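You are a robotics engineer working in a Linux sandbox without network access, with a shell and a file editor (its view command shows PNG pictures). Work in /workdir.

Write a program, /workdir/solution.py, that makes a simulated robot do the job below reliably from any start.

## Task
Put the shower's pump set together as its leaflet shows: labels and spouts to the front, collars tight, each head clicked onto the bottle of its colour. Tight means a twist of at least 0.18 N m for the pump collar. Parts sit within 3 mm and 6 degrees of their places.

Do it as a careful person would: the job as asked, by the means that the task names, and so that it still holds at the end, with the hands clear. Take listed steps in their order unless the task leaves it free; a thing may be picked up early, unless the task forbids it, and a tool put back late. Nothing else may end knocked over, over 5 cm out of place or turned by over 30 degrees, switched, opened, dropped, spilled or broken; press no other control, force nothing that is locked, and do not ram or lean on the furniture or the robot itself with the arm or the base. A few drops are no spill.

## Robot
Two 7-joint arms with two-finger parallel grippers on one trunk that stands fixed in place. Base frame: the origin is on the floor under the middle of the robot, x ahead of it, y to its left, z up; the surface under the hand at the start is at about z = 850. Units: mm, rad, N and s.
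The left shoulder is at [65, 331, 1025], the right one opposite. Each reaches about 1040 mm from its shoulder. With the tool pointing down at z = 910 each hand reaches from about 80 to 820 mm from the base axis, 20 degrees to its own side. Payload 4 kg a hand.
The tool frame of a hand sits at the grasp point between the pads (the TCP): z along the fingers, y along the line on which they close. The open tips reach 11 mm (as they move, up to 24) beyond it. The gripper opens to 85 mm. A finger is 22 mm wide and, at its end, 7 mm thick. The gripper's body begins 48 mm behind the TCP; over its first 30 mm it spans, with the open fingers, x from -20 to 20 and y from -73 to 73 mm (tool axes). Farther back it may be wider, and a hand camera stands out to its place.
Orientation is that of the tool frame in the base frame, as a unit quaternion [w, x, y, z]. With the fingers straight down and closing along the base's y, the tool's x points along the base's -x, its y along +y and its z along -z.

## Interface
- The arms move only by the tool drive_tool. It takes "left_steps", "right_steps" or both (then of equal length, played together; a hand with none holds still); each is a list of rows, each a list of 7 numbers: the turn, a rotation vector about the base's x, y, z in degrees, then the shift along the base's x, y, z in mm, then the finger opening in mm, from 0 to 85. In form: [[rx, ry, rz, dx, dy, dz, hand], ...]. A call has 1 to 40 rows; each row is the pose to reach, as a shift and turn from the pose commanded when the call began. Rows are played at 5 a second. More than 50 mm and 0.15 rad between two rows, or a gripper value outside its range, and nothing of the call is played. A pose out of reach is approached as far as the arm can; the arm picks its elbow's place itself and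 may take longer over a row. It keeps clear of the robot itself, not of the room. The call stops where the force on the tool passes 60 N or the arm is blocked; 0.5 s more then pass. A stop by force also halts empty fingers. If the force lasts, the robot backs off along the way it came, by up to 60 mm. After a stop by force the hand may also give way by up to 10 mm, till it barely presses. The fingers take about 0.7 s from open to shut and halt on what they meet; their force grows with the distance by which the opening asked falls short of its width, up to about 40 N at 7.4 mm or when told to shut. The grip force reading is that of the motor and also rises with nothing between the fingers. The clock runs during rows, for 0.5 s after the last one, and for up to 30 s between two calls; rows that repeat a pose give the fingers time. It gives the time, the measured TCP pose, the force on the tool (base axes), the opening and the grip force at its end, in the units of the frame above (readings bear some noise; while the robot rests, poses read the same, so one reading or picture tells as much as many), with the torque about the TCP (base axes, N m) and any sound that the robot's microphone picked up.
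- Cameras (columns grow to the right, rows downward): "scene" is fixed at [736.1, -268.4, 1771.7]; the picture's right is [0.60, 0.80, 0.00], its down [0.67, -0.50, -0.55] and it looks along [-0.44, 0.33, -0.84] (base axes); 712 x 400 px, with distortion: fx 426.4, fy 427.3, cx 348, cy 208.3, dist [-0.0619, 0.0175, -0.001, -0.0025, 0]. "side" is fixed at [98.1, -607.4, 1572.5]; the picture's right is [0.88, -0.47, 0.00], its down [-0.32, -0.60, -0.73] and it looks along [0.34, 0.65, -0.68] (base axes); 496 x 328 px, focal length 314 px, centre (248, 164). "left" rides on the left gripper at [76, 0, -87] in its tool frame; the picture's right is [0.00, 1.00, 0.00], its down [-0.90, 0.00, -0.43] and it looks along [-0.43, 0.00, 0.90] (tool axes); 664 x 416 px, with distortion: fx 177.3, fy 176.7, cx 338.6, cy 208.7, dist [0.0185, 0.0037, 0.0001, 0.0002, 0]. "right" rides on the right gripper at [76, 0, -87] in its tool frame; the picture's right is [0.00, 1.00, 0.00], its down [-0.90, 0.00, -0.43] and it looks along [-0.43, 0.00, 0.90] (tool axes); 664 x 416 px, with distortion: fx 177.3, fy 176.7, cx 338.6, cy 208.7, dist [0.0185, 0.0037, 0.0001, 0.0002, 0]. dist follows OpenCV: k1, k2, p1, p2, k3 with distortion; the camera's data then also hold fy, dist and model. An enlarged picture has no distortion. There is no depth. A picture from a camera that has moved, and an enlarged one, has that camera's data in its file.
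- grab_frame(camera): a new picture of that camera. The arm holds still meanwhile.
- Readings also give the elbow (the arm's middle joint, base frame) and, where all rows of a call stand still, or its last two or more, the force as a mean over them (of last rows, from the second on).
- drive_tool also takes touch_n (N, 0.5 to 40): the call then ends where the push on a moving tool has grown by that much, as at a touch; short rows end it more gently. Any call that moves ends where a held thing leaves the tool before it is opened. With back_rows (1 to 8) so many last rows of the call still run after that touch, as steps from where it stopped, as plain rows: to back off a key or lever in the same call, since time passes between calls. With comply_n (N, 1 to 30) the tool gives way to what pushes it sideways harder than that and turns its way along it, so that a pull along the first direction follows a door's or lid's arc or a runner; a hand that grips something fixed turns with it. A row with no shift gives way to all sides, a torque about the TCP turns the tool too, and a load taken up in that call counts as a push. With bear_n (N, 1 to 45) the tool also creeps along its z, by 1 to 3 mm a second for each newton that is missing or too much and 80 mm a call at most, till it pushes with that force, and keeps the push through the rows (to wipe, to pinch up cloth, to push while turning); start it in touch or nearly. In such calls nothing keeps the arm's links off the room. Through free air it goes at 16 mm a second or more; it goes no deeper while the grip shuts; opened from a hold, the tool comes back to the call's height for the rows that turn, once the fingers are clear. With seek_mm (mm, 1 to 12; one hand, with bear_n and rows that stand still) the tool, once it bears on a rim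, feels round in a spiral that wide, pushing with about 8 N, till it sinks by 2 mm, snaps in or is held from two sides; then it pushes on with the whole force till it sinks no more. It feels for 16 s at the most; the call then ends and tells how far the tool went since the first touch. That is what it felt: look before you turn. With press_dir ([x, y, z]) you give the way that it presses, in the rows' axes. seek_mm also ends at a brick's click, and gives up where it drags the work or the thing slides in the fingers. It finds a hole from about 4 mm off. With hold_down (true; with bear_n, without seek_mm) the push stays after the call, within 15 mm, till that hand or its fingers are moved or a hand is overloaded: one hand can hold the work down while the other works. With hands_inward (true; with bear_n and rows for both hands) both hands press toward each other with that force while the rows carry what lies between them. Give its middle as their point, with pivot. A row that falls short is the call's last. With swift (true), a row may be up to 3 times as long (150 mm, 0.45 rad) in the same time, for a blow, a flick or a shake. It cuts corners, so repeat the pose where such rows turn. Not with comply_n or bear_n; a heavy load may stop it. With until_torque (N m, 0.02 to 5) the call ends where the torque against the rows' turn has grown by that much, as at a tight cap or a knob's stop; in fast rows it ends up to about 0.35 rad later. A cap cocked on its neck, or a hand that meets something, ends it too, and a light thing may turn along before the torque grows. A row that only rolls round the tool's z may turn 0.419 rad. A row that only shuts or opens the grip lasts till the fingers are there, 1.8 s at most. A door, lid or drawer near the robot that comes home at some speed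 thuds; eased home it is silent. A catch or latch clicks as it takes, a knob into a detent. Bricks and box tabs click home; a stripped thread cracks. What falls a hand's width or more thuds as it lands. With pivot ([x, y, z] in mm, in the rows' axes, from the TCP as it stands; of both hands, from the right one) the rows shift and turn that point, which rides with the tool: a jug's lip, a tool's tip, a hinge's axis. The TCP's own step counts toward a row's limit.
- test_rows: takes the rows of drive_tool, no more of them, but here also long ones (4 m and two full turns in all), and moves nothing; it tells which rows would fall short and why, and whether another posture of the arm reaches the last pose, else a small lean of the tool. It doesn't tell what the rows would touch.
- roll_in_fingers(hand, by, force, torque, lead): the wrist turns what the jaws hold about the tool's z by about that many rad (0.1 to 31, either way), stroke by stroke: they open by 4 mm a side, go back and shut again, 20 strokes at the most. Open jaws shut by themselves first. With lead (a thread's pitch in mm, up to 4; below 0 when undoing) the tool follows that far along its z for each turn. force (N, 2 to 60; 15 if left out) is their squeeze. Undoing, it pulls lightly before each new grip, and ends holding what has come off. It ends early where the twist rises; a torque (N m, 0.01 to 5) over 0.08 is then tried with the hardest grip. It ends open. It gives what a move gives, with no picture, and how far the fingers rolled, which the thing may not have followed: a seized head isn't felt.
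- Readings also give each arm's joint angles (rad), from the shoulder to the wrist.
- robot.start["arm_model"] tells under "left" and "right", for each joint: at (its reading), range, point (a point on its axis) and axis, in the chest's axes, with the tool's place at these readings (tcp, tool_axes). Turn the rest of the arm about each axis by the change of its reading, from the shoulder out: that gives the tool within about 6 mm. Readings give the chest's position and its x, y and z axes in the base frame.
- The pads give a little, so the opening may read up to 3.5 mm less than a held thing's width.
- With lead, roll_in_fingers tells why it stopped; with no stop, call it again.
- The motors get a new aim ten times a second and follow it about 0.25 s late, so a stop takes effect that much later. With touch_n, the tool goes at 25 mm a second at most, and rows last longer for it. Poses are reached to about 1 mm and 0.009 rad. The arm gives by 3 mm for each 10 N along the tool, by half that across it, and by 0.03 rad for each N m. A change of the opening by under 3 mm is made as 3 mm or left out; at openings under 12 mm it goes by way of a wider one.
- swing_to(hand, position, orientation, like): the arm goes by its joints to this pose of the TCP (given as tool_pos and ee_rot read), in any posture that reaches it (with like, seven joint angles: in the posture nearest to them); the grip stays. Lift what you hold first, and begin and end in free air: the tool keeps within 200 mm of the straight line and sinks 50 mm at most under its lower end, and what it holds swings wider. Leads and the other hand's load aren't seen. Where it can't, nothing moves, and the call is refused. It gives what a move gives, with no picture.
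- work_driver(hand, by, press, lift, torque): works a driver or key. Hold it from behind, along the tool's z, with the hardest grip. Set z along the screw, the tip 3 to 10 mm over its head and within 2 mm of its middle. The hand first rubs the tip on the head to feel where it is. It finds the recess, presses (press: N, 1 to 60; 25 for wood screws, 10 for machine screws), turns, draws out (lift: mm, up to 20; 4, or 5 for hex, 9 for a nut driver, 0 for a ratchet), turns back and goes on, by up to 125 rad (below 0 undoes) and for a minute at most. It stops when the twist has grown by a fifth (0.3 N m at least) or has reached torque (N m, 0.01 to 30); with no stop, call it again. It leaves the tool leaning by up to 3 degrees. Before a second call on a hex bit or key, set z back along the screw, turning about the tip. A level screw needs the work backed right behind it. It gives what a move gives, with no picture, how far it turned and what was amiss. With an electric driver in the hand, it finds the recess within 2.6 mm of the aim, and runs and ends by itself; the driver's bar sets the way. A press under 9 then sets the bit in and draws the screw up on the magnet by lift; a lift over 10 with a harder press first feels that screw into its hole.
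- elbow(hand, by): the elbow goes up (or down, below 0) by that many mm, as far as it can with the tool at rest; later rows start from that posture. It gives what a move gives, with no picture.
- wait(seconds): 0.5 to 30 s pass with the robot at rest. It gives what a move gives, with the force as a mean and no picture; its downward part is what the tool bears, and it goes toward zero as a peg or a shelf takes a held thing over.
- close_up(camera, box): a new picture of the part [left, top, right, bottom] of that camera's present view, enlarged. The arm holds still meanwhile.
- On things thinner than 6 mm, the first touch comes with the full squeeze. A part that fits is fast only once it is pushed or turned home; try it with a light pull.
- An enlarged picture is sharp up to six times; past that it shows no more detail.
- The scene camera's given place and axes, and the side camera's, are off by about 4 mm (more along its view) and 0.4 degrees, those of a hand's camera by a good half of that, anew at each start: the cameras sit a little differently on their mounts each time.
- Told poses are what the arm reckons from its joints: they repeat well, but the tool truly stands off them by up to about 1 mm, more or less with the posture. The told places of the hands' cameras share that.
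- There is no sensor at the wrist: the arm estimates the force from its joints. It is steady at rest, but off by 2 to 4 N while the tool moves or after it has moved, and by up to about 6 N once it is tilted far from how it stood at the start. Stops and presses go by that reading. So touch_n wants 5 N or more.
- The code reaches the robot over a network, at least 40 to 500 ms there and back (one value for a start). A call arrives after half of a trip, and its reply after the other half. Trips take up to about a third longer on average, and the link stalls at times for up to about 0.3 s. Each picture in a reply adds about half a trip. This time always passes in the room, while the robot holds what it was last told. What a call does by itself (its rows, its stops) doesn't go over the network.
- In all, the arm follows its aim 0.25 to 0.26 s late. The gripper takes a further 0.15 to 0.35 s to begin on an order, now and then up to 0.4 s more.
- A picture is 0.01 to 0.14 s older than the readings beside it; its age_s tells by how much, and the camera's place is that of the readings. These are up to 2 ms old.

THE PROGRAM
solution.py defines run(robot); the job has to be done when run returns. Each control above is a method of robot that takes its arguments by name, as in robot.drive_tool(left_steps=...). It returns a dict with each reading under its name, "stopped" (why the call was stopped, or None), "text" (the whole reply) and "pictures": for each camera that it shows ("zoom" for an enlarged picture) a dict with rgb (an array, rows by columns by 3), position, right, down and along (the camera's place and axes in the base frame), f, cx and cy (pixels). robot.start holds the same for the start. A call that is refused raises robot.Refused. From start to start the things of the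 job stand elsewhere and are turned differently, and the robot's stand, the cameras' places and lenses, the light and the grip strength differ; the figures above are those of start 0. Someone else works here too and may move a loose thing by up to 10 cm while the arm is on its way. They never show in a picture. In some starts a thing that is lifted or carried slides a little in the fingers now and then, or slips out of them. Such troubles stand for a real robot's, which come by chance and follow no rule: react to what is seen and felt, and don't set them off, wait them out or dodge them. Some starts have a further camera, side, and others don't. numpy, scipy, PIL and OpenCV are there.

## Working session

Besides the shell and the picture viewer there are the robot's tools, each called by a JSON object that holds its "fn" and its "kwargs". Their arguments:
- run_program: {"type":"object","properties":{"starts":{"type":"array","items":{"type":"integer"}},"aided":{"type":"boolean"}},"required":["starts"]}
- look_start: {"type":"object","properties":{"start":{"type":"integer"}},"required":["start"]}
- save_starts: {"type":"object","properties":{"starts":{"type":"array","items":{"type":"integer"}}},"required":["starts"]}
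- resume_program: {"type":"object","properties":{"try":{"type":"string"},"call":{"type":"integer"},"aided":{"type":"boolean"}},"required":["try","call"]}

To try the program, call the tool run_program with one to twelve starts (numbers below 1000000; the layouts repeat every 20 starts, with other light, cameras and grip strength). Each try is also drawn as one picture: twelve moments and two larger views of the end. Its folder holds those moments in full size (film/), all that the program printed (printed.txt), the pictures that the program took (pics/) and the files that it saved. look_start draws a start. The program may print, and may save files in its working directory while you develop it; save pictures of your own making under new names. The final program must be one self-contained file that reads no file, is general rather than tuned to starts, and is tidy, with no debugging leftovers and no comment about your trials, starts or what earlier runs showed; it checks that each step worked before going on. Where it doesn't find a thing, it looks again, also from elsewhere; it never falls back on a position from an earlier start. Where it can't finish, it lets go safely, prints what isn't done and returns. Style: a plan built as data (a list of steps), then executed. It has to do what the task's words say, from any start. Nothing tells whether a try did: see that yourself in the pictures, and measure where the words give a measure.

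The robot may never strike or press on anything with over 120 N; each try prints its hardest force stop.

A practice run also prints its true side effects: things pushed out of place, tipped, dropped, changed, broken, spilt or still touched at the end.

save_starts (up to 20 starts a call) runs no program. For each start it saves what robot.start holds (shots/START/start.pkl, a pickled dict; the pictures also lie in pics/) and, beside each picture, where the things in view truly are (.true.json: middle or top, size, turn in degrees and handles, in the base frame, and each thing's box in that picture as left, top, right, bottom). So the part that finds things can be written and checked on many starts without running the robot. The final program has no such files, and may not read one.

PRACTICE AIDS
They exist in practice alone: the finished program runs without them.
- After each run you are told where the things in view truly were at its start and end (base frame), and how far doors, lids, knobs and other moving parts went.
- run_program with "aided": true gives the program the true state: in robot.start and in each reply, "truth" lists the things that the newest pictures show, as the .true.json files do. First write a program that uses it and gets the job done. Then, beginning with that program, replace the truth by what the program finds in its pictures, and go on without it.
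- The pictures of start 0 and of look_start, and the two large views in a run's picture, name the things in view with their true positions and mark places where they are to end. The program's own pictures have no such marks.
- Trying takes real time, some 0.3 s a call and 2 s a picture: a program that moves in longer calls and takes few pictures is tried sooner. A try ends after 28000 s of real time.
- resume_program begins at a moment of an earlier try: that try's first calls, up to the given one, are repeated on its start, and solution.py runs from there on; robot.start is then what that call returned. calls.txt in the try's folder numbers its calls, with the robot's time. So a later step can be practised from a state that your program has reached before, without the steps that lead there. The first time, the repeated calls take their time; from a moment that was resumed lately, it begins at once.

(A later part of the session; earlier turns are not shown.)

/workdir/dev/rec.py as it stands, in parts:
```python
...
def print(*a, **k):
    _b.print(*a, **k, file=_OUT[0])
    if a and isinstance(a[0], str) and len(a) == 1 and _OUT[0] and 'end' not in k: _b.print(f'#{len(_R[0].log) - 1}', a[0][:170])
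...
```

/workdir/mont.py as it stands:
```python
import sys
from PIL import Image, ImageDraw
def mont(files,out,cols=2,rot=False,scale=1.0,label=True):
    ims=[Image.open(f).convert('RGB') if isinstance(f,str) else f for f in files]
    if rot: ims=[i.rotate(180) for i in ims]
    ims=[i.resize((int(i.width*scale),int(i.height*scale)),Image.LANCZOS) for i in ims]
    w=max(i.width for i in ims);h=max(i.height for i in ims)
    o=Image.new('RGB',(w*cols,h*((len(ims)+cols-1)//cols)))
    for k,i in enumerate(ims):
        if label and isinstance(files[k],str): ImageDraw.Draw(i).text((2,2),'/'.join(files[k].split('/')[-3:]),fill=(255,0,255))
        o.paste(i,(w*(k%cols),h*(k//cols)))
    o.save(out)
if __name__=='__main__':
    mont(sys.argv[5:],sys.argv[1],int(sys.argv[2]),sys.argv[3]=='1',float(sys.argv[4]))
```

View /workdir/v/a.png

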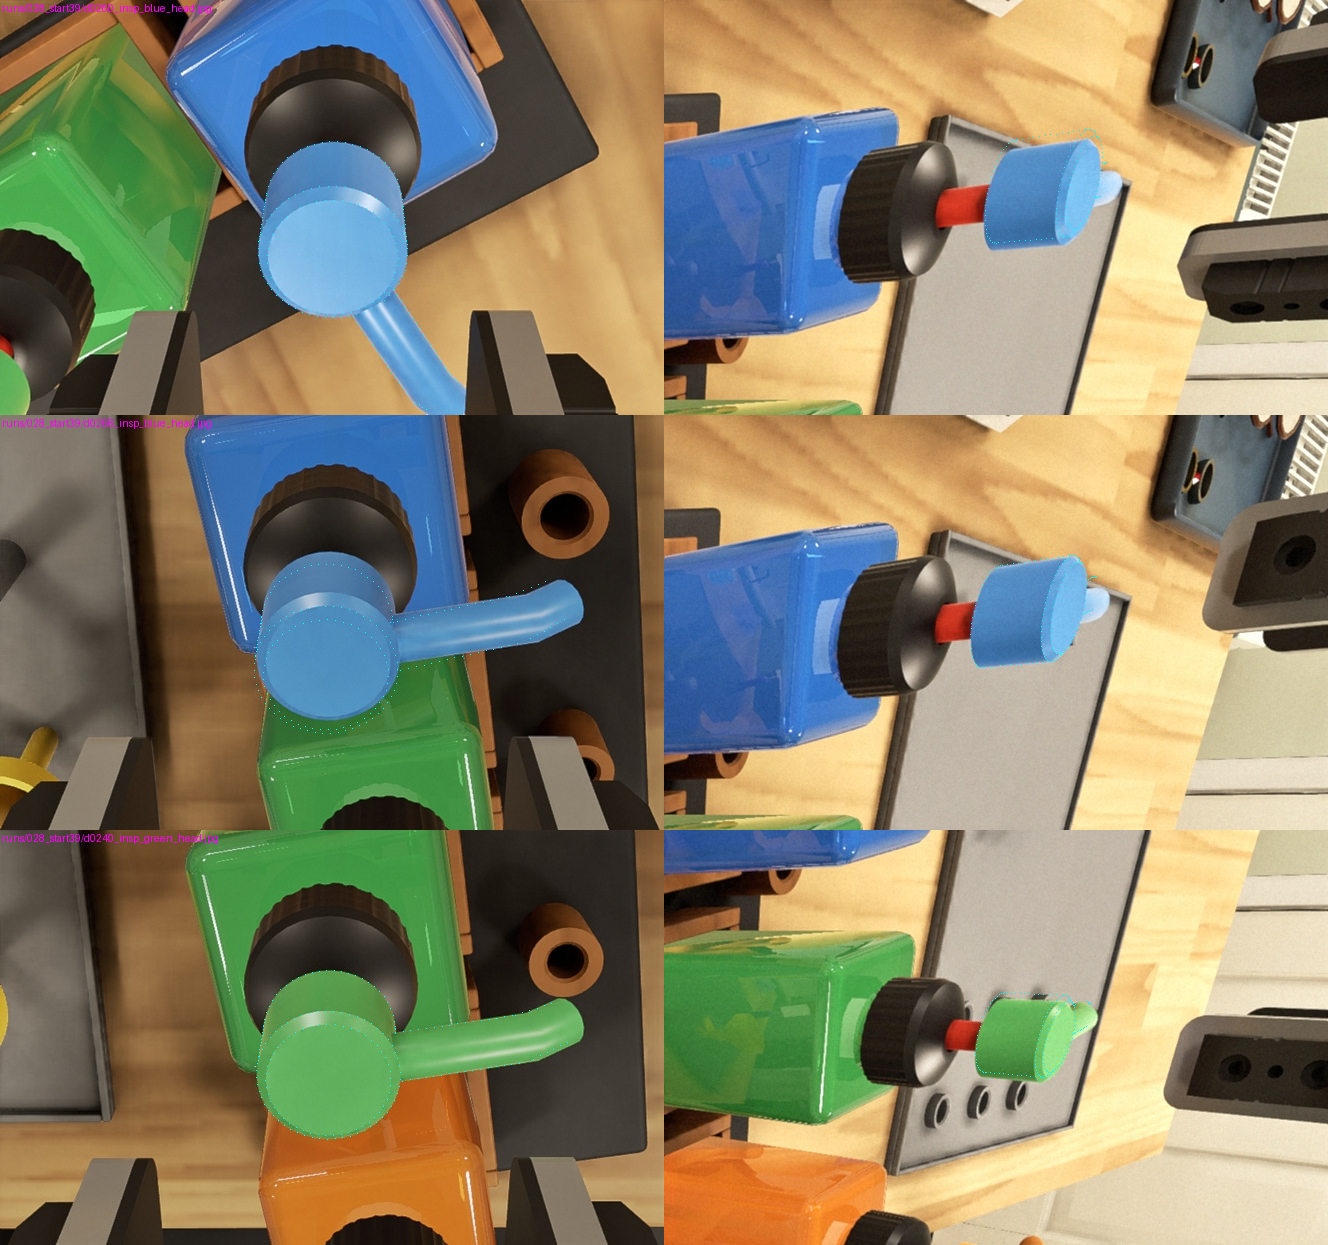

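```bash
cd /workdir && cat dev/lib.py | head -70; rm -f v/*.png; python - <<'E'
import cv2, numpy as np
ims=[]
for f in ('d0260_insp_blue_head','d0268_insp_blue_head','d0253_meas_blue_head'):
    im=cv2.imread(f'runs/028_start39/{f}.jpg'); print(im.shape)
    ims.append(cv2.resize(im[90:290,664+200:664+520],None,fx=2.5,fy=2.5,interpolation=cv2.INTER_NEAREST))
cv2.imwrite('v/a.png',np.vstack(ims))
E
```

```text
import sys,glob,pickle,json,time,os
sys.path.insert(0,'/workdir')
from PIL import Image
from mont import mont
exec(compile(''.join(open(f).read() for f in sorted(glob.glob('/workdir/src/*.py'))),'ALL','exec'))
np.set_printoptions(precision=2,suppress=True,linewidth=200)
def load(run):
    log=pickle.load(open(run+'/log.pkl','rb')); files=sorted(glob.glob(run+'/pics/*zoom.png'),key=lambda f:int(os.path.basename(f).split('_')[0])); R=dict(log[0][2]); cams={}
    def pose(h):
        p=shift(*R[h+'_tool_pos']); p[:3,:3]=Rotation.from_quat(np.roll(R[h+'_ee_rot'],-1)).as_matrix(); return p
    for h in('left','right'): cams[h]=Camera(inv(pose(h))@picture_pose(R['pictures'][h]))
    V=[];truth=R.get('truth')
    for i,e in enumerate(log[1:],1):
        n,a,r=e[:3]; R.update(r)
        if n=='close_up':
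            p=dict(r['pictures']['zoom']); p['rgb']=cv2.imdecode(p['png'],1) if 'png' in p else np.array(Image.open(files[len(V)]).convert('RGB')); h=a['camera']
            if h not in cams: V.append(None); continue
            t=picture_pose(p)@inv(cams[h].told); t[:3,3]=R[h+'_tool_pos']; v=View(p,cams[h],t,R[h+'_opening']); v.side=h; v.call=i; v.opening=R[h+'_opening']; v.truth=r.get('truth'); V.append(v)
    return V,cams,truth
def draw(v,items,size=330,crop=True,pad=15):
    """items: list of (shape,pose[,others])"""
    U=[v.project(carry(it[1],Outline(v,*it).points)) for it in items]; uv=np.vstack(U)
    if not len(uv): return Image.new('RGB',(size,size))
    if crop:
        lo,hi=uv.min(0)-pad,uv.max(0)+pad; c=(lo+hi)/2; k=size/max(hi-lo); M=np.array([[k,0,size/2-k*c[0]],[0,k,size/2-k*c[1]]]); im=cv2.warpAffine(v.rgb,M,(size,size),flags=cv2.INTER_CUBIC)
    else: k=1; M=np.eye(3)[:2]; im=v.rgb.copy()
    for u,col in zip(U,itertools.cycle([(0,255,255),(255,0,255),(255,255,0)])):
        for p in u*k+M[:,2]: im[int(round(p[1])),int(round(p[0]))]=col
    return Image.fromarray(im)
SURVEYS=sorted(glob.glob('/workdir/runs/00[78]_*'))
def dimfit(make,d0,sig,obs,pose_spread=(1,1,0,0,0,0),rounds=3,reaches=(5,3,3)):
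    """obs: list of (views,pose). Fits dims by keeping the sample count fixed (make must give equal counts)."""
    d=np.array(d0,float); obs=[list(o) for o in obs]
    for it in range(rounds):
        sh=make(d); sens=[make(d+np.eye(len(d))[k]*1e-4) for k in range(len(d))]; H=np.diag(1/np.square(sig)); g=H@(d-d0); allr=[]
        for o in obs:
            o[1],_=align(o[0],sh,o[1],1,pose_spread,reaches=reaches); T=o[1]; R=[];J=[]
            for v in o[0]:
                P,t,ok=sh.contour(T,v.eye); ok&=v.frames(v.project(P)); ok[ok]=~v.hand.hides(v.tool,P[ok],v.eye,.3); ok[ok]=~sh.hides(T,P[ok],v.eye); ol=Outline(v,sh,T)
                if not ol.count: continue
                ol.match(inv(v.pose)@T,reaches[min(it,len(reaches)-1)])
                f=lambda s,T:np.sum((v.project(s.contour(T,v.eye)[0][ok])-ol.matches)*ol.normals,1)[ol.matched]
                r=f(sh,T); R.append(r); J.append(np.array([(f(s,T)-r)/1e-4 for s in sens]+[(f(sh,nudged(T,np.eye(6)[k]*1e-4))-r)/1e-4 for k in range(6) if pose_spread[k]]).T)
            if not R: continue
            r=np.concatenate(R);J=np.vstack(J); w=1/(1+(r/(2 if it<2 else 1))**2)**2; A=J.T@(J*w[:,None]); b=J.T@(w*r); n=len(d); K=A[:n,n:]@inv(A[n:,n:]+1e-3*np.eye(len(A)-n))
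            H+=A[:n,:n]-K@A[n:,:n]; g+=b[:n]-K@b[n:]; allr.append(r)
        d=d-np.linalg.solve(H,g)
    return d,np.median(abs(np.concatenate(allr))),obs
def loadcal(run):
    V,cams,T=load(run); c,things,table=pickle.load(open(run+'/state.pkl','rb'))
    for h in cams: cams[h].mount,cams[h].gains=c[h]
    return V,things,T
def toolat(run,call,h):
    R={}
    for e in pickle.load(open(run+'/log.pkl','rb'))[:call+1]: R.update(e[2])
    p=shift(*R[h+'_tool_pos']); p[:3,:3]=Rotation.from_quat(np.roll(R[h+'_ee_rot'],-1)).as_matrix(); return p,R[h+'_opening']
def dots(v,P,col=(0,255,255)):
    im=v.rgb.copy(); uv=v.project(P)
    for p in uv[v.frames(uv)]: im[int(round(p[1])),int(round(p[0]))]=col
    return Image.fromarray(im)
def plane(v,T,u,w,ur,wr,k=4,g=10,o=(0,0,0)):
    """rectify plane spanned by local axes u (right), w (up) of pose T"""
    a,b=np.meshgrid(np.arange(*ur,1/k),np.arange(wr[1],wr[0],-1/k)); P=carry(T,a[...,None]*np.array(u)+b[...,None]*np.array(w)+o)
    im=cv2.remap(v.rgb,np.float32(v.project(P)),None,cv2.INTER_CUBIC); im=np.uint8(255*(im/255)**.6); ov=im.copy()
    for x in range(int(np.ceil(ur[0]/g))*g,int(ur[1]),g): X=int((x-ur[0])*k); cv2.line(ov,(X,0),(X,9999),(0,255,255)); cv2.putText(im,str(x),(X-8,10),0,.35,(0,0,255))
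    for z in range(int(np.ceil(wr[0]/g))*g,int(wr[1]),g): Y=int((wr[1]-z)*k); cv2.line(ov,(0,Y),(9999,Y),(0,255,255)); cv2.putText(im,str(z),(0,Y+3),0,.35,(0,0,255))
    return Image.fromarray(cv2.addWeighted(im,.75,ov,.25,0))
def facing(v,T):
    d=carry(inv(T),v.eye); return unit(np.array([-d[1],d[0],0]))
class U_(pickle.Unpickler):
(415, 1328, 3)
(415, 1328, 3)
(415, 1328, 3)
```

View /workdir/v/a.png

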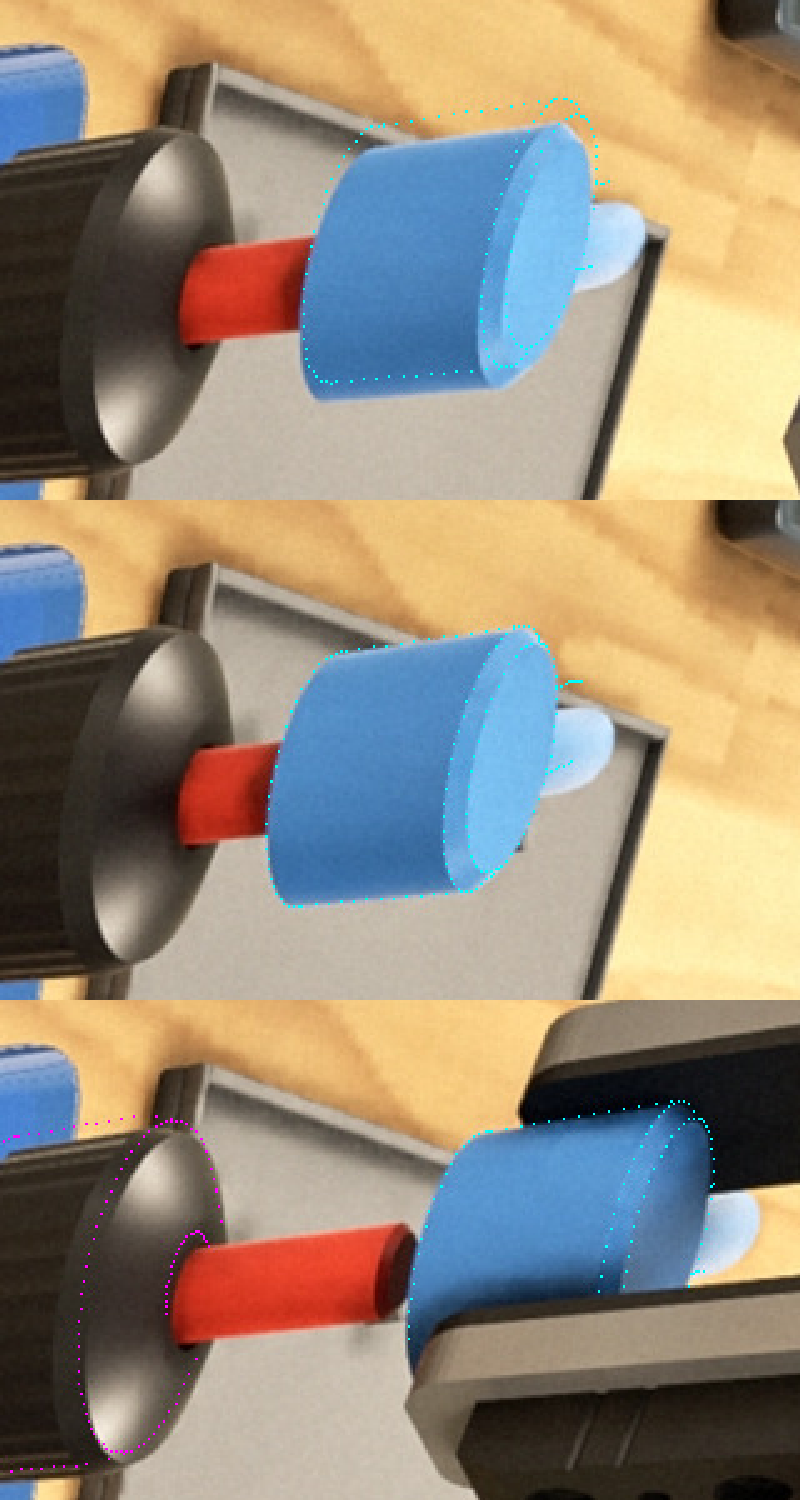

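```bash
cd /workdir && sed -n 70,120p dev/lib.py; for r in 027_start29 027_start36 028_start39; do echo $r; grep -E "^MEAS" runs/$r/out.txt | sed -E 's/^MEAS (.*) hold.*off/\1 off/' | awk 'NR%2==0' | head -21 | cut -c1-90; done
```

```text
class U_(pickle.Unpickler):
    def persistent_load(s,k): return {} if k in('robot','readings') else globals()[k]
def loadcp(run,n=None):
    fs=sorted(glob.glob(run+'/cp*.pkl')); f=fs[0] if n is None else [x for x in fs if int(x[-8:-4])<=n][-1]
    return U_(open(f,'rb')).load()
def loadrun(run):
    V,cams,T=load(run); sc=loadcp(run)[0]
    for h in cams: cams[h].mount,cams[h].gains=sc.arms[h].camera.mount,sc.arms[h].camera.gains
    return {v.call:v for v in V if v},sc.bench
def fmt(p): return f"{p[:3,3]} lean {turn_vector(turn_onto(UP,p[:3,2]))[:2]} yaw {heading(p[:,0]):.1f}"
027_start29
orange bottle off [ 0.79 -0.61 -0.5 ] [0.84 0.87 0.94 0.82]
green bottle off [ 0.56 -0.41 -0.34] [0.88 0.81 0.91 0.9 ]
blue bottle off [ 1.2  -0.23 -0.19] [0.87 0.82 0.94 0.83]
barrel off [ 0.6  -0.41 -0.17] [0.84 0.78 0.85 0.8 ]
barrel off [ 0.64 -0.31 -0.52] [0.82 0.72 0.88 0.76]
barrel off [ 0.89 -0.34 -0.35] [0.82 0.7  0.89 0.76]
spring off [-0.26  0.12  0.29] [0.62 0.27 0.39 0.76]
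spring off [-0.42  0.33 -0.2 ] [0.7  0.21 0.47 0.78]
spring off [-0.65  0.55 -0.24] [0.74 0.46 0.64 0.73]
piston off [-1.57  0.45 -0.54] [0.92 0.84 0.82 0.77]
piston off [-1.59  0.5  -0.48] [0.93 0.87 0.8  0.68]
piston off [-1.76  0.72 -0.42] [0.92 0.88 0.89 0.7 ]
collar off [-0.08  0.3  -0.46] [0.87 0.49 0.82 0.41]
collar off [-0.38  0.31 -0.71] [0.88 0.53 0.83 0.41]
collar off [-1.35  0.73 -0.52] [0.89 0.87 0.84 0.71]
orange head off [-1.65  0.05 -0.45] [0.9  0.82 0.9  0.84]
green head off [-1.5  -0.07 -0.4 ] [0.87 0.8  0.94 0.86]
blue head off [-1.31 -0.15 -0.24] [0.88 0.84 0.89 0.87]
brush off [ 0.64  1.02 -0.98] [0.77 0.69 0.9  0.82]
funnel off [ 0.16 -0.08 -0.3 ] [0.88 0.82 0.84 0.7 ]
027_start36
orange bottle off [ 0.72 -0.17 -1.07] [0.82 0.82 0.85 0.78]
green bottle off [ 0.76 -0.94 -0.56] [0.83 0.86 0.83 0.81]
blue bottle off [ 0.67 -1.52 -0.41] [0.84 0.86 0.85 0.79]
barrel off [ 0.5  -0.55 -0.58] [0.8  0.65 0.81 0.74]
barrel off [ 1.09 -0.66 -0.47] [0.78 0.72 0.83 0.83]
barrel off [ 0.47  0.   -0.94] [0.76 0.75 0.75 0.83]
spring off [-1.15 -0.34  0.83] [0.69 0.34 0.86 0.74]
spring off [-0.86 -0.2   0.72] [0.65 0.46 0.9  0.66]
spring off [-0.65 -0.1   1.03] [0.76 0.52 0.93 0.75]
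piston off [-1.06 -0.44  0.65] [0.91 0.78 0.82 0.67]
piston off [-0.9  -0.65  1.01] [0.87 0.77 0.47 0.04]
piston off [-1.08 -0.18 -0.09] [0.93 0.81 0.84 0.73]
piston off [-1.02 -0.19  0.29] [0.91 0.74 0.78 0.65]
piston off [-0.16 -0.2   0.41] [0.91 0.77 0.86 0.68]
collar off [-1.11 -0.18  0.21] [0.89 0.83 0.84 0.74]
collar off [-0.53 -0.6   0.36] [0.87 0.84 0.83 0.65]
collar off [-0.39 -0.11  0.56] [0.89 0.77 0.85 0.7 ]
orange head off [-0.67 -1.15  0.18] [0.92 0.78 0.91 0.87]
orange head off [-0.61 -0.07  0.26] [0.9  0.7  0.3  0.03]
orange head off [-0.8  -0.17  0.11] [0.85 0.7  0.31 0.02]
green head off [-0.43 -0.92  0.08] [0.91 0.74 0.89 0.88]
028_start39
piston off [-1.26  0.32  0.2 ] [0.9  0.76 0.83 0.76]
piston off [-1.25  0.12  0.38] [0.9  0.75 0.83 0.72]
piston off [-1.98 -0.39  0.85] [0.93 0.79 0.79 0.67]
collar off [-1.13  0.17  0.28] [0.85 0.83 0.8  0.76]
collar off [-1.27 -0.32  0.43] [0.81 0.79 0.84 0.67]
collar off [-0.54 -0.47  0.52] [0.85 0.48 0.81 0.42]
orange head off [-1.1  -0.18  0.03] [0.88 0.75 0.9  0.82]
green head off [-1.36 -0.92  0.36] [0.91 0.64 0.92 0.87]
blue head off [-1.28 -1.08  0.75] [0.9  0.68 0.9  0.83]
blue head off [-0.37 -0.05 -0.06] [0.4  0.13 0.27 0.25]
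blue head off [-0.02 -0.12 -0.51] [0.36 0.19 0.26 0.24]
blue head off [-0.15 -0.01  0.03] [0.39 0.21 0.26 0.25]
```

```bash
cd /workdir && cat src/50_survey.py src/35_things.py
```

```text
# ---------------------------------------------------------------------------
# Looking over the bench.
# ---------------------------------------------------------------------------

HIGH = NOMINAL_TABLE + 300
MOST_LEAN = 40.0


def retry(what, attempts):
    """Makes one attempt after the other until one works."""
    for attempt in attempts:
        try:
            return attempt()
        except Trouble as trouble:
            print(f"{what}: {trouble}")
    raise Trouble(f"gave up {what}")


class Scout:
    """Moves the hand cameras about to find things."""

    def __init__(self, arms, bench):
        self.arms, self.bench = arms, bench

    def other(self, arm):
        return self.arms["right" if arm.side == "left" else "left"]

    def stand_by(self, arm):
        """Takes the arm to its own side, from where its camera watches the caddy."""
        x, y = self.bench.caddy.pose[:2, 3]
        post = tool_pose((x - 50, y + arm.sign * 320, self.bench.table + 230), 0, (-arm.sign * 40, 0, 0))
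        if norm(arm.aim - post) > 20:
            arm.travel(arm.eased(post), self.bench.table + 230)

    def take_turn(self, arm):
        self.stand_by(self.other(arm))

    def overview(self, x):
        for arm in self.arms.values():
            arm.climb(HIGH)
        for arm in sorted(self.arms.values(), key=lambda arm: arm.sign * arm.aim[1, 3]):
            arm.move(tool_pose((x, arm.sign * 220, HIGH + 50), 0), grip=85)
        views = []
        for arm in self.arms.values():
            views += [arm.look((x + 20, arm.sign * y, NOMINAL_TABLE), 760) for y in (60, 380)]
            balance(arm.camera, views[-2:], grid(span(x - 140, x + 100, 10), span(-550, 550, 10), [NOMINAL_TABLE]))
        return views

    def calibrate(self, arm):
        """Looks at the caddy and the fingers from three sides; gives the table's height."""
        caddy = self.bench.caddy
        natural = heading(caddy.middle - arm.shoulder)
        views, finger_views = [], []
        for azimuth, height in ((-110, 210), (110, 210), (0, 280)):
            goal = tool_pose((*caddy.middle[:2], NOMINAL_TABLE + height), natural + azimuth)
            arm.travel(arm.eased(goal), NOMINAL_TABLE + 210, grip=40)
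            views.append(arm.look(caddy.middle, 420))
            finger_views.append(arm.look(carry(arm.pose, (0, 0, 16)), 88))
        pose, share, finger_share = calibrate(arm.camera, finger_views, views, CADDY, caddy.pose)
        print("calibrated", arm.side, pose[:3, 3], share, finger_share, arm.camera.mount[:3, 3])  # DEV
        if min(share, finger_share) < 0.7:
            raise Trouble(f"the {arm.side} camera could not be measured against the caddy")
        caddy.pose = pose
        return pose[2, 3]

    def find_fixtures(self, x):
        bench, views = self.bench, self.overview(x)
        bench.find_fixture(bench.caddy, views, (220, -350), (700, 350))
        heights, views_ahead = [], []
        for arm in self.arms.values():
            self.take_turn(arm)
            heights.append(self.calibrate(arm))
            ahead = bench.caddy.middle + (250, 0, 0)
            self.view_from(arm, bench.caddy.middle + (90, arm.sign * 100, 400), ahead)
            views_ahead.append(arm.look(ahead, 1500))
        bench.table = bench.caddy.pose[2, 3] = np.mean(heights)
        for arm, height in zip(self.arms.values(), heights):
            arm.camera.mount = shift(z=height - bench.table) @ arm.camera.mount
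        x, y = bench.caddy.pose[:2, 3]
        bench.find_fixture(bench.trays["left"], views, (220, y + 100), (700, y + 600))
        bench.find_fixture(bench.trays["right"], views, (220, y - 600), (700, y - 100))
        back = max(tray.pose[0, 3] for tray in bench.trays.values()) + 135
        bench.find_fixture(bench.leaflet, views_ahead, (back, y - 400), (back + 250, y + 400))
        dbg("leaflet", [(view, LEAFLET, bench.leaflet.pose) for view in views_ahead])  # DEV

    def view_from(self, arm, eye, point):
        """Takes the camera to the eye's place, or as near as it gets, and has it face the point."""
        home = np.array([arm.shoulder[0] + 400, arm.shoulder[1], eye[2]])
        for place in np.linspace(eye, home, 20):
            lean = np.clip(np.degrees(np.arctan2(point[0] - place[0], place[2] - point[2])) + 4, -12, 25)
            pose = tool_pose((0, 0, 0), 0, (0, -lean, 0))
            pose = shift(*(place - (pose @ arm.camera.mount)[:3, 3])) @ pose
            if arm.reaches(pose):
                break
        arm.travel(pose, self.bench.table + 220, grip=85)

    def scan(self, arm, centre, tall):
        """Pictures of the table round the centre, from three places."""
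        self.take_turn(arm)
        height, width = (380, 480) if tall else (310, 340)
        centre, views = np.array([*centre[:2], self.bench.table]), []
        for x, y in ((0.3, -0.33), (-0.08, 0), (0.3, 0.33))[:: arm.sign]:
            self.view_from(arm, centre + (x * width, y * width, height), centre)
            views += [arm.look(centre + (dx, 0.6 * y * width, 20), width) for dx in (-80, 90)]
        return views

    def survey(self):
        """Finds the caddy, the trays and the leaflet, and then the parts on and round the trays."""
        bench = self.bench
        retry("looking over the bench", [functools.partial(self.find_fixtures, x) for x in (400, 470, 340, 420)])
        for side, parts in bench.kits.items():
            centre = bench.trays[side].middle
            views = self.scan(self.arms[side], centre, side == "left")
            for name in dict.fromkeys(part.name for part in parts):
                bench.find_parts([part for part in parts if part.name == name], views, centre)
            for part in parts:
                self.find_front(self.arms[side], part, views)

    def nearest_arm(self, point):
        return self.arms["left" if point[1] > self.bench.caddy.pose[1, 3] else "right"]

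    def search(self, part):
        """Looks for a part where it was last seen, then all over the bench."""
        bench = self.bench
        tall = part in bench.kits["left"]
        own, far = (bench.trays[side].middle for side in ("left", "right")[:: 1 if tall else -1])
        places = [own + (-70, 0, 0), bench.caddy.middle, own + (0, np.sign(own[1] - far[1]) * 150, 0), far]
        for centre in places if part.last_seen is None else [part.last_seen, *places]:
            arm = self.nearest_arm(centre)
            views = self.scan(arm, centre, tall)
            checkpoint(arm.robot, self, part, centre, name="se")  # DEV
            bench.find_stray(part, views, centre)
            self.find_front(arm, part, views)
            if part.pose is not None:
                print("FOUND", part.name, fmt(part.pose))  # DEV
                return
        raise Trouble(f"the {part.name} was not found")

    def find_front(self, arm, part, views):
        """Finds a standing bottle's label, looking at its sides if need be; without one it is not found."""
        if part.kind != "bottle" or part.pose is None or lean_of(part.pose) > MOST_LEAN:
            return
        if self.bench.find_label(part, views):
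            return
        centre = part.pose[:3, 3]
        sides = [(part.pose @ turn(z=angle))[:3, 0] for angle in range(0, 360, 90)]
        for outward in sorted(sides, key=lambda side: side[0]):
            self.view_from(arm, centre + 150 * outward + 330 * UP, centre)
            if self.bench.find_label(part, [arm.look(part.middle, 200)]):
                return
        part.lose(part.pose)

    def follow_caddy(self, parts):
        """Finds the caddy anew, and with it the parts that sit in it."""
        caddy, centre = self.bench.caddy, self.bench.caddy.middle
        riders = [(part, inv(caddy.pose) @ part.pose) for part in parts]
        views = self.scan(self.nearest_arm(centre), centre, True)
        self.bench.find_fixture(caddy, views, centre[:2] - 130, centre[:2] + 130, riders)
        for part, place in riders:
            part.pose = caddy.pose @ place
# ---------------------------------------------------------------------------
# The things on the bench, and what is known of them.
# ---------------------------------------------------------------------------

SEARCH_RANGE = (200, 280)
LEDGES = (3, 16, 42, 116)


class Trouble(Exception):
    """Something did not work out; the step is looked at anew and tried again."""


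@dataclass(eq=False)
class Thing:
    """A thing, the marks (tint, weight, points) that it is known by, and its pose while that is known."""

    name: str
    shape: Shape
    marks: list
    yaws: range = range(1)
    pose: np.ndarray = None
    home: np.ndarray = None
    last_seen: np.ndarray = None
    fumbles: int = 0

    def lose(self, pose):
        self.pose, self.last_seen = None, carry(pose, self.shape.middle)

    @property
    def kind(self):
        return self.name.split()[-1]

    @property
    def tints(self):
        return {tint for tint, weight, _ in self.marks if weight > 0}

    @property
    def round(self):
        return len(self.yaws) == 1

    @property
    def middle(self):
        return carry(self.pose, self.shape.middle)

    @property
    def height(self):
        return 2 * self.shape.middle[2]


def hoops(*heights_and_radii, x=0.0, y=0.0):
    return np.vstack([ring(z, r, x, y, 8.0)[:, :3] for z, r in heights_and_radii])


def border(x, y, z, half_x, half_y):
    return rectangle(x, y, z, half_x, half_y, 16.0)[:, :3]


def plain(tint, inside, outside, contrast=0.6):
    return [(tint, 1.0, inside), (tint, -contrast, outside)]


def new_caddy():
    plate = np.vstack([border(0, 0, 16, 113, 53), grid(span(-100, 100, 20), (-48, -18), [16])])
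    floors = np.vstack([border(x, y, 16, 8, 8) for x, y in POCKETS.values()])
    rims = [border(x, y, 42, 30, 30) for x, y in POCKETS.values()]
    rims += [hoops((42, 8), x=x, y=y) for x, y in (FUNNEL_SOCKET, BRUSH_SOCKET)]
    weighted = [(0.6, plate), (0.4, floors), (-0.6, np.vstack(rims)), (-0.5, border(0, 0, 8, 132, 72))]
    return Thing("caddy", CADDY, [("black", *mark) for mark in weighted], range(0, 360, 5))


def new_tray(shape):
    inside = np.vstack([border(0, 0, 5, 117, 122), border(0, 0, 5, 70, 70)])
    return Thing("tray", shape, plain("grey", inside, border(0, 0, 0, 133, 138), 1.0), range(-21, 22, 3))


def new_leaflet():
    inside = grid([0], span(-200, 200, 20), (8, 16))
    outside = np.vstack([grid([0], span(-200, 200, 50), [-12]), grid([0], (-224, 224), (6, 12, 18, 24))])
    marks = plain("paper", carry(LEAFLET_LEAN, inside), carry(LEAFLET_LEAN, outside), 1.0)
    return Thing("leaflet", LEAFLET, marks, range(-21, 22, 3))


def new_bottle(colour):
    marks = plain(colour, grid((-22, 22), (-22, 22), (8, 80, 96)), grid((-31, 0, 31), (-31, 0, 31), [96]))
    return Thing(f"{colour} bottle", BOTTLE, marks, range(0, 90, 6))


def new_barrel():
    marks = plain("white", hoops((110, 9.5), (108, 10), (80, 7)), hoops((110, 17)))
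    return Thing("barrel", BARREL, marks + [("purple", -1.0, hoops((40, 2), (54, 2)))])


def new_spring():
    return Thing("spring", SPRING, plain("wire", hoops((3, 5), (12, 5), (21, 5)), hoops((3, 11), (21, 11))))


def new_piston():
    inside, outside = hoops((4, 4.5), (16, 2), (28, 2), (42, 2.5)), hoops((4, 10), (42, 8))
    return Thing("piston", PISTON, plain("red", inside, outside))


def new_collar():
    inside = hoops((2, 14), (14, 14), (18, 9), (20, 2))
    return Thing("collar", COLLAR, plain("black", inside, hoops((14, 21), (14, 25))))


def new_head(colour):
    tint = "amber" if colour == "orange" else colour
    body = plain(tint, hoops((16, 8), (16, 4)), hoops((16, 15), (16, 19)))
    spout = plain(tint, grid([0], span(-30, -14, 2), [12]), grid((-7, 7), span(-30, -18, 4), [12]))
    marks = [(tint, weight / 2, points) for _, weight, points in body + spout]
    return Thing(f"{colour} head", HEAD, marks, range(0, 360, 5))


def new_funnel():
    return Thing("funnel", FUNNEL, plain("yellow", hoops((54, 19), (48, 17), (36, 9)), hoops((54, 26))))


def new_brush():
    bristles = plain("white", hoops((104, 8), (88, 8), (72, 8)), hoops((104, 15)))
    return Thing("brush", BRUSH, bristles + [("purple", 0.5, hoops((40, 3), (54, 3)))])


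class Bench:
    """The table's height and all things that have been found on it."""

    def __init__(self):
        self.table = NOMINAL_TABLE
        self.caddy, self.leaflet = new_caddy(), new_leaflet()
        self.trays = {"left": new_tray(TALL_PARTS_TRAY), "right": new_tray(SMALL_PARTS_TRAY)}
        tall = [*map(new_bottle, POCKETS), new_brush(), new_funnel(), *(new_barrel() for _ in POCKETS)]
        small = [*map(new_head, POCKETS), *(new() for new in (new_collar, new_piston, new_spring) for _ in POCKETS)]
        self.kits = {"right": small, "left": tall}
        self.parts = tall + small
        self.misses = []

    def known(self, *but):
        things = [self.caddy, self.leaflet, *self.trays.values(), *self.parts]
        return [thing for thing in things if thing.pose is not None and thing not in but]

    def bodies(self, *but):
        return [(thing.shape, thing.pose) for thing in self.known(*but)]

    def floor(self, point):
        """The height of the table, the tray or the caddy under the point."""
        for base, height in [(self.caddy, CADDY_FLOOR), *((tray, TRAY_FLOOR) for tray in self.trays.values())]:
            if base.pose is not None and all(abs(carry(inv(base.pose), point)[:2]) < base.shape.half[:2]):
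                return self.table + height
        return self.table

    def top(self):
        """The height of the tallest part, or of one that may stand somewhere unseen."""
        tops = [carry(part.pose, part.shape.skin)[:, 2].max() for part in self.known() if part in self.parts]
        return max([self.table + 120, *tops])

    def find_fixture(self, thing, views, low, high, riders=()):
        """Finds the caddy, a tray or the leaflet within a rectangle; riders are pairs of a part and its pose on it."""
        rests = [shift(z=self.table) @ turn(z=yaw) for yaw in thing.yaws]
        marks, fits = list(thing.marks), []
        for part, place in riders[: len(POCKETS)]:
            marks += [(tint, weight / 2, carry(place, points)) for tint, weight, points in part.marks]
        for _, pose in tint_peaks(views, marks, rests, low, high, 4.0, 8):
            others = [(part.shape, pose @ place) for part, place in riders]
            fits.append(align(views, thing.shape, pose, 15, (3, 3, 0, 0, 0, 2), others, (8, 5, 3)))
            if fits[-1][1] > 0.6:
                break
        pose, share = max(fits, key=lambda found: found[1])
        print("fixture", thing.name, fmt(pose), round(share, 2), len(fits))  # DEV
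        if share < 0.3:
            raise Trouble(f"the {thing.name} was not found")
        thing.pose = pose

    def standing(self, thing, views, centre, count):
        """Pairs of a support and a pose at which the views show such a thing standing, the clearest first."""
        rests = [shift(z=self.table + 3) @ turn(z=yaw) for yaw in thing.yaws]
        spread, found = (1, 1, 0.1, 0.3, 0.3, 0 if thing.round else 5), []
        low, high = centre[:2] - SEARCH_RANGE, centre[:2] + SEARCH_RANGE
        for score, pose in tint_peaks(views, thing.marks, rests, low, high, 2.0, count):
            if score > 0.25:
                pose[2, 3] = self.floor(pose[:3, 3])
                pose, share = align(views, thing.shape, pose, 4, spread)
                found.append((score * share, share, pose))
        return [sighting[1:] for sighting in sorted(found, key=lambda sighting: -sighting[0])]

    def evidence(self, thing, view, centre):
        """For each pixel, whether it speaks for the thing (1), against it (-1) or shows something else (0)."""
        tinted = np.max([view.tint(tint) for tint in thing.tints], 0)
        size = int(4 * np.median(thing.shape.half) * view.scale(centre))
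        weights = (2 * tinted - 1) * (cv2.morphologyEx(tinted, cv2.MORPH_OPEN, np.ones((size, size))) < 0.5)
        parts = [(part.shape, part.pose) for part in self.known(thing) if part in self.parts]
        for shape, pose in parts:
            covered = view.silhouette(shape, pose) > 0
            weights[covered] = weights[covered].clip(0) * (tinted[covered].sum() < 0.15 * covered.sum())
        return weights * (1 - view.silhouette(view.hand, view.tool))

    def fallen(self, thing, views, evidence, centre):
        """Pairs of a support and a pose at which the views show such a thing, whichever way up and on whatever."""
        shape, others, peaks = thing.shape, self.bodies(thing), []
        low, high = centre[:2] - SEARCH_RANGE, centre[:2] + SEARCH_RANGE
        for lean in (0, 90, 180) if thing.round else (0, 90, 180, 270):
            rest = shift(z=-carry(turn(y=lean), shape.skin)[:, 2].min()) @ turn(y=lean)
            yaws = range(0, 360, 360 if thing.round and lean != 90 else 12)
            rests = [shift(z=self.table + ledge) @ turn(z=yaw) @ rest for ledge in LEDGES for yaw in yaws]
            marks = plain("own", *shape.footprint(rest), 0.4)
            marks = [(tint, weight, carry(inv(rest), points)) for tint, weight, points in marks]
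            peaks += tint_peaks(views, marks, rests, low, high, 3.0, 3, {"own": evidence})
        level, free = (2, 2, 0, 0, 0, 4), (2, 2, 2, 4, 4, 4)
        for _, rough in sorted(peaks, key=lambda peak: -peak[0])[:5]:
            filled = fill_silhouettes(views, evidence, shape, rough)
            flat = shift(z=self.floor(rough[:3, 3]) - carry(rough, shape.skin)[:, 2].min()) @ rough
            starts = [(flat, level), (upended(shape, flat), level), (rough, free)]
            for start, spread in [*starts, (filled, free), (upended(shape, filled), free)]:
                pose, share = align(views, shape, start, 3 + shape.reach / 10, spread, others, (8, 6, 4, 3))
                skin = carry(pose, shape.skin)
                height = skin[:, 2].min() - self.floor(skin[skin[:, 2].argmin()])
                if abs(height) < 3:
                    yield share, shift(z=-height) @ pose
                elif height > 0 and abs(self.gaps(skin, thing).min()) < 5:
                    yield share, pose

    def is_free(self, thing, pose):
        middle = carry(pose, [thing.shape.middle])
        return all(other.shape.gap(other.pose, middle, 5)[0] > 3 for other in self.known(thing) if other in self.parts)

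    def find_parts(self, things, views, centre):
        """Looks for things that are alike and stand upright."""
        missing = list(things)
        for share, pose in self.standing(things[0], views, centre, len(things) + 3):
            if missing and share > 0.42 and self.is_free(missing[0], pose):
                missing[0].pose = missing[0].home = pose
                missing.pop(0)

    def find_stray(self, thing, views, centre):
        """Looks for a thing that may lie any way; a place where it was missed before counts for less."""
        evidence, most = [self.evidence(thing, view, centre) for view in views], 0.7
        for share, pose in [*self.standing(thing, views, centre, 6), *self.fallen(thing, views, evidence, centre)]:
            merit = share + 0.5 * np.divide(*coverage(views, evidence, thing.shape, pose))
            merit -= 0.15 * sum(norm(carry(pose, thing.shape.middle) - place) < 5 for place in self.misses)
            if share > 0.4 and merit > 0.6 and self.is_free(thing, pose): print("stray?", thing.name, fmt(pose), round(share, 2), round(merit, 2), self.is_free(thing, pose))  # DEV
            if share > 0.4 and merit > most and self.is_free(thing, pose):
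                thing.pose, most = pose, merit + 0.03
        if thing.kind == "spring" and thing.pose is not None and lean_of(thing.pose) > 90:
            thing.pose = upended(thing.shape, thing.pose)

    def find_label(self, bottle, views):
        """Turns the bottle's pose so that its front is the side that shows the label, if one does."""
        label, scores = grid(span(-18, 18, 4), [-26.2], span(35, 67, 4)), np.zeros(4)
        poses = [bottle.pose @ turn(z=90 * side) for side in range(4)]
        for view in views:
            white = view.tint("white")
            for side, pose in enumerate(poses):
                points = carry(pose, label)
                shown = view.frames(view.project(points)) & (unit(points - view.eye) @ pose[:3, 1] > 0.12)
                for shape, place in [(view.hand, view.tool), *self.bodies(bottle)]:
                    shown[shown] = ~shape.hides(place, points[shown], view.eye, 1.5)
                share = sample(white, view.project(points[shown])).sum() / max(shown.sum(), 0.6 * len(label))
                scores[side] = max(scores[side], share)
        bottle.pose = poses[scores.argmax()]
        print("label", bottle.name, scores)  # DEV
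        return scores.max() > max(0.5, np.sort(scores)[-2] + 0.3)

    def gaps(self, points, *but, limit=6.0):
        """How near each point comes to the table or to any known thing, up to a limit."""
        low, high = points.min(0) - limit, points.max(0) + limit
        near = [t for t in self.known(*but) if norm(t.middle - np.clip(t.middle, low, high)) < t.shape.reach]
        over_table = np.minimum(points[:, 2] - self.table, limit)
        return np.min([over_table, *(thing.shape.gap(thing.pose, points, limit) for thing in near)], 0)
```

```bash
cd /workdir && cp -r src old/src_d && cat ed.py && sed -n 1,110p src/10_geometry.py && grep -h "^INSP" runs/027_start29/out.txt runs/028_start39/out.txt | cut -c1-110
```

```text
def ed(path,*pairs):
    path='/workdir/'+path; s=open(path).read()
    for p in pairs:
        if len(p)==2:
            assert s.count(p[0])==1,(s.count(p[0]),p[0]); s=s.replace(*p)
        else:
            a=s.index(p[0]); b=s.index(p[1],a+1) if p[1] else len(s); s=s[:a]+p[2]+s[b:]
    open(path,'w').write(s)
import contextlib
import functools
import itertools
from dataclasses import dataclass

import cv2
import numpy as np
from scipy.optimize import minimize
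from scipy.spatial import ConvexHull
from scipy.spatial.transform import Rotation

# ---------------------------------------------------------------------------
# Geometry. Lengths are in mm, angles in degrees, poses are 4 x 4 matrices.
# ---------------------------------------------------------------------------

UP = np.array([0.0, 0.0, 1.0])
norm = np.linalg.norm
inv = np.linalg.inv


def unit(v):
    return v / (norm(v, axis=-1, keepdims=True) + 1e-12)


def wrap(angle):
    return (angle + 180.0) % 360.0 - 180.0


def heading(v):
    return float(np.degrees(np.arctan2(v[1], v[0])))


def angle_between(a, b):
    return float(np.degrees(np.arccos(np.clip(unit(a) @ unit(b), -1.0, 1.0))))


def shift(x=0.0, y=0.0, z=0.0):
    pose = np.eye(4)
    pose[:3, 3] = x, y, z
    return pose


def turn(x=0.0, y=0.0, z=0.0):
    pose = np.eye(4)
    pose[:3, :3] = cv2.Rodrigues(np.radians([x, y, z]).astype(float))[0]
    return pose


def turn_vector(pose):
    return Rotation.from_matrix(pose[:3, :3]).as_rotvec(degrees=True)


def turn_onto(a, b):
    """The least turn that takes direction a to direction b."""
    return turn(*(unit(np.cross(a, b)) * angle_between(a, b)))


def carry(pose, points):
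    return np.asarray(points, float) @ pose[:3, :3].T + pose[:3, 3]


def lean_of(pose):
    return angle_between(pose[:3, 2], UP)


def span(low, high, step):
    return np.linspace(low, high, int(round(abs(high - low) / step)) + 1)


def around(limit, step):
    """Zero and the steps to either side of it, the smallest first."""
    return sorted(step * np.arange(-(limit // step), limit // step + 1), key=abs)


def grid(*axes):
    return np.stack(np.meshgrid(*axes, indexing="ij"), -1).reshape(-1, len(axes)).astype(float)


# An edge is a table of samples: point, tangent, radius, slope. Where the radius
# is not zero, the point lies on the axis of a round body and the edge is that
# body's outline as the camera sees it.


def line(a, b, r0=0.0, r1=0.0, step=1.2):
    a, b = np.array(a, float), np.array(b, float)
    length = norm(b - a)
    count = max(2, int(length / step))
    t = ((np.arange(count) + 0.5) / count)[:, None]
    slope = (abs(r1) - abs(r0)) / length
    return np.hstack([a + t * (b - a), 0 * t + unit(b - a), r0 + t * (r1 - r0), 0 * t + slope])


def flanks(a, b, r0, r1, step=1.2):
    return np.vstack([line(a, b, r0, r1, step), line(a, b, -r0, -r1, step)])


def ring(z, r, x=0.0, y=0.0, step=1.2):
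    t = np.linspace(0, 2 * np.pi, max(12, int(2 * np.pi * r / step)), endpoint=False)
    c, s, o = np.cos(t), np.sin(t), 0 * t
    return np.stack([x + r * c, y + r * s, z + o, -s, c, o, o, o], 1)


def polygon(corners, step=3.0):
    return np.vstack([line(a, b, step=step) for a, b in zip(corners, np.roll(corners, 1, 0))])


def rectangle(x, y, z, half_x, half_y, step=3.0):
    signs = ((-1, -1), (1, -1), (1, 1), (-1, 1))
    return polygon([(x + i * half_x, y + j * half_y, z) for i, j in signs], step)

INSP orange bottle [ 0.27 -0.47 -0.19] lean [-0.04 -0.38] yaw 0.0 top [-0.49 -0.39] 0.73
INSP green bottle [ 0.99 -1.02 -0.33] lean [-0.35 -0.77] yaw 0.4 top [-0.53 -0.33] 0.75
INSP blue bottle [-0.62 -0.49 -0.2 ] lean [0.02 0.11] yaw -1.5 top [-0.41 -0.53] 0.75
INSP barrel [ 0.49 -0.97 -0.21] lean [-0.03 -0.32] yaw 0.0 top [-0.12 -0.91] 0.8
INSP barrel [ 0.19 -0.2  -0.11] lean [-0.08 -0.3 ] yaw 0.0 top [-0.4  -0.06] 0.8
INSP barrel [ 0.97 -0.42 -0.09] lean [ 0.02 -0.36] yaw -0.0 top [ 0.27 -0.45] 0.82
INSP piston [ 0.95  1.54 -0.89] lean [ 0.03 -0.34] yaw -0.0 top [0.7  1.52] 0.75
INSP piston [-0.35  2.07 -1.36] lean [0.99 0.21] yaw 0.0 top [-0.19  1.31] 0.8
INSP piston [-0.42  2.32 -0.79] lean [ 0.25 -0.33] yaw -0.0 top [-0.67  2.13] 0.74
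INSP collar [-1.    1.99 -1.31] lean [ 0.18 -0.49] yaw -0.0 top [-1.18  1.92] 0.72
INSP collar [-0.42  1.28 -0.43] lean [ 0.6  -0.28] yaw -0.0 top [-0.52  1.06] 0.68
INSP collar [-0.67  2.22 -0.97] lean [ 0.49 -0.41] yaw -0.0 top [-0.82  2.04] 0.77
INSP collar [-0.76  1.26 -0.48] lean [ 0.35 -0.4 ] yaw -0.0 top [-0.9   1.13] 0.72
INSP collar [-1.48  1.05 -1.23] lean [ 0.24 -0.27] yaw -0.0 top [-1.58  0.96] 0.75
INSP collar [-0.51  0.32 -0.44] lean [ 0.31 -0.22] yaw -0.0 top [-0.6  0.2] 0.73
INSP orange head [-0.54 -0.21 -0.61] lean [ 0.23 -0.06] yaw 0.1 top [-0.56 -0.28] 0.75
INSP orange head [ 0.31  0.07 -0.55] lean [0.01 0.03] yaw 0.5 top [0.32 0.07] 0.76
INSP green head [-0.06 -0.7   1.01] lean [ 0.62 -0.3 ] yaw -0.1 top [-0.16 -0.89] 0.71
INSP green head [ 0.32  0.36 -0.5 ] lean [-0.18 -0.16] yaw -0.1 top [0.27 0.42] 0.81
INSP blue head [0.4  1.   2.44] lean [-0.16  0.32] yaw -0.4 top [0.5  1.05] 0.71
INSP blue head [ 0.05  1.08 -0.3 ] lean [-0.01  0.01] yaw 0.2 top [0.05 1.09] 0.73
INSP brush [-2.3  -0.92  0.41] lean [0.03 0.07] yaw 0.0 top [-2.18 -0.96] 0.64
INSP funnel [-0.05  0.5   0.19] lean [ 0.09 -0.17] yaw -0.0 top [-0.21  0.41] 0.86
INSP piston [-2.05  0.75 -0.6 ] lean [-0.3  -0.01] yaw 0.0 top [-2.05  0.98] 0.77
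INSP piston [-1.06  0.2   0.37] lean [-0.41 -0.01] yaw 0.0 top [-1.07  0.52] 0.7
INSP piston [-1.09  0.82 -2.41] lean [ 0.35 -0.17] yaw -0.0 top [-1.22  0.55] 0.63
INSP collar [ 0.43  0.53 -0.05] lean [ 0.39 -1.14] yaw -0.0 top [0.01 0.39] 0.81
INSP collar [-0.58  0.27  0.62] lean [ 0.11 -0.07] yaw -0.0 top [-0.61  0.23] 0.71
INSP collar [-1.3   0.17  0.17] lean [ 0.4  -0.33] yaw -0.0 top [-1.42  0.02] 0.63
INSP collar [0.25 0.9  0.65] lean [0.08 0.08] yaw 0.0 top [0.28 0.87] 0.65
INSP collar [-0.1   0.09  0.23] lean [0.14 0.31] yaw 0.0 top [0.01 0.04] 0.65
INSP collar [-0.34  0.15  0.63] lean [0.15 0.46] yaw 0.0 top [-0.17  0.1 ] 0.66
INSP orange head [0.37 0.49 2.37] lean [-0.08 -0.51] yaw -0.7 top [0.21 0.51] 0.69
INSP orange head [ 0.41  0.48 -0.9 ] lean [ 0.15 -0.2 ] yaw -1.0 top [0.35 0.43] 0.68
INSP orange head [0.81 0.81 0.41] lean [ 0.21 -0.22] yaw -1.4 top [0.74 0.74] 0.7
INSP green head [0.34 0.33 2.37] lean [ 0.42 -0.24] yaw 0.0 top [0.26 0.19] 0.72
INSP green head [ 0.35  0.29 -0.47] lean [ 0.02 -0.17] yaw -0.0 top [0.29 0.28] 0.68
INSP green head [0.65 0.64 0.84] lean [ 0.   -0.19] yaw -0.6 top [0.59 0.63] 0.65
INSP blue head [0.58 0.31 2.95] lean [ 0.3  -0.53] yaw -0.2 top [0.41 0.21] 0.68
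INSP blue head [-1.21  1.03  0.14] lean [ 0.08 -0.4 ] yaw 4.2 top [-1.34  1.01] 0.63
```

```bash
cd /workdir && ls old && diff -r src old/src_d && echo same; ls runs/027_start29 | grep -c "^me"; ls runs | tail -12
```

```text
src_a
src_b
src_c
src_d
same
40
019_start2
020_start3
021_start3
022_start3
023_start3
024_start2
025_start4
026_start9
027_start29
027_start36
027_start39
028_start39
```

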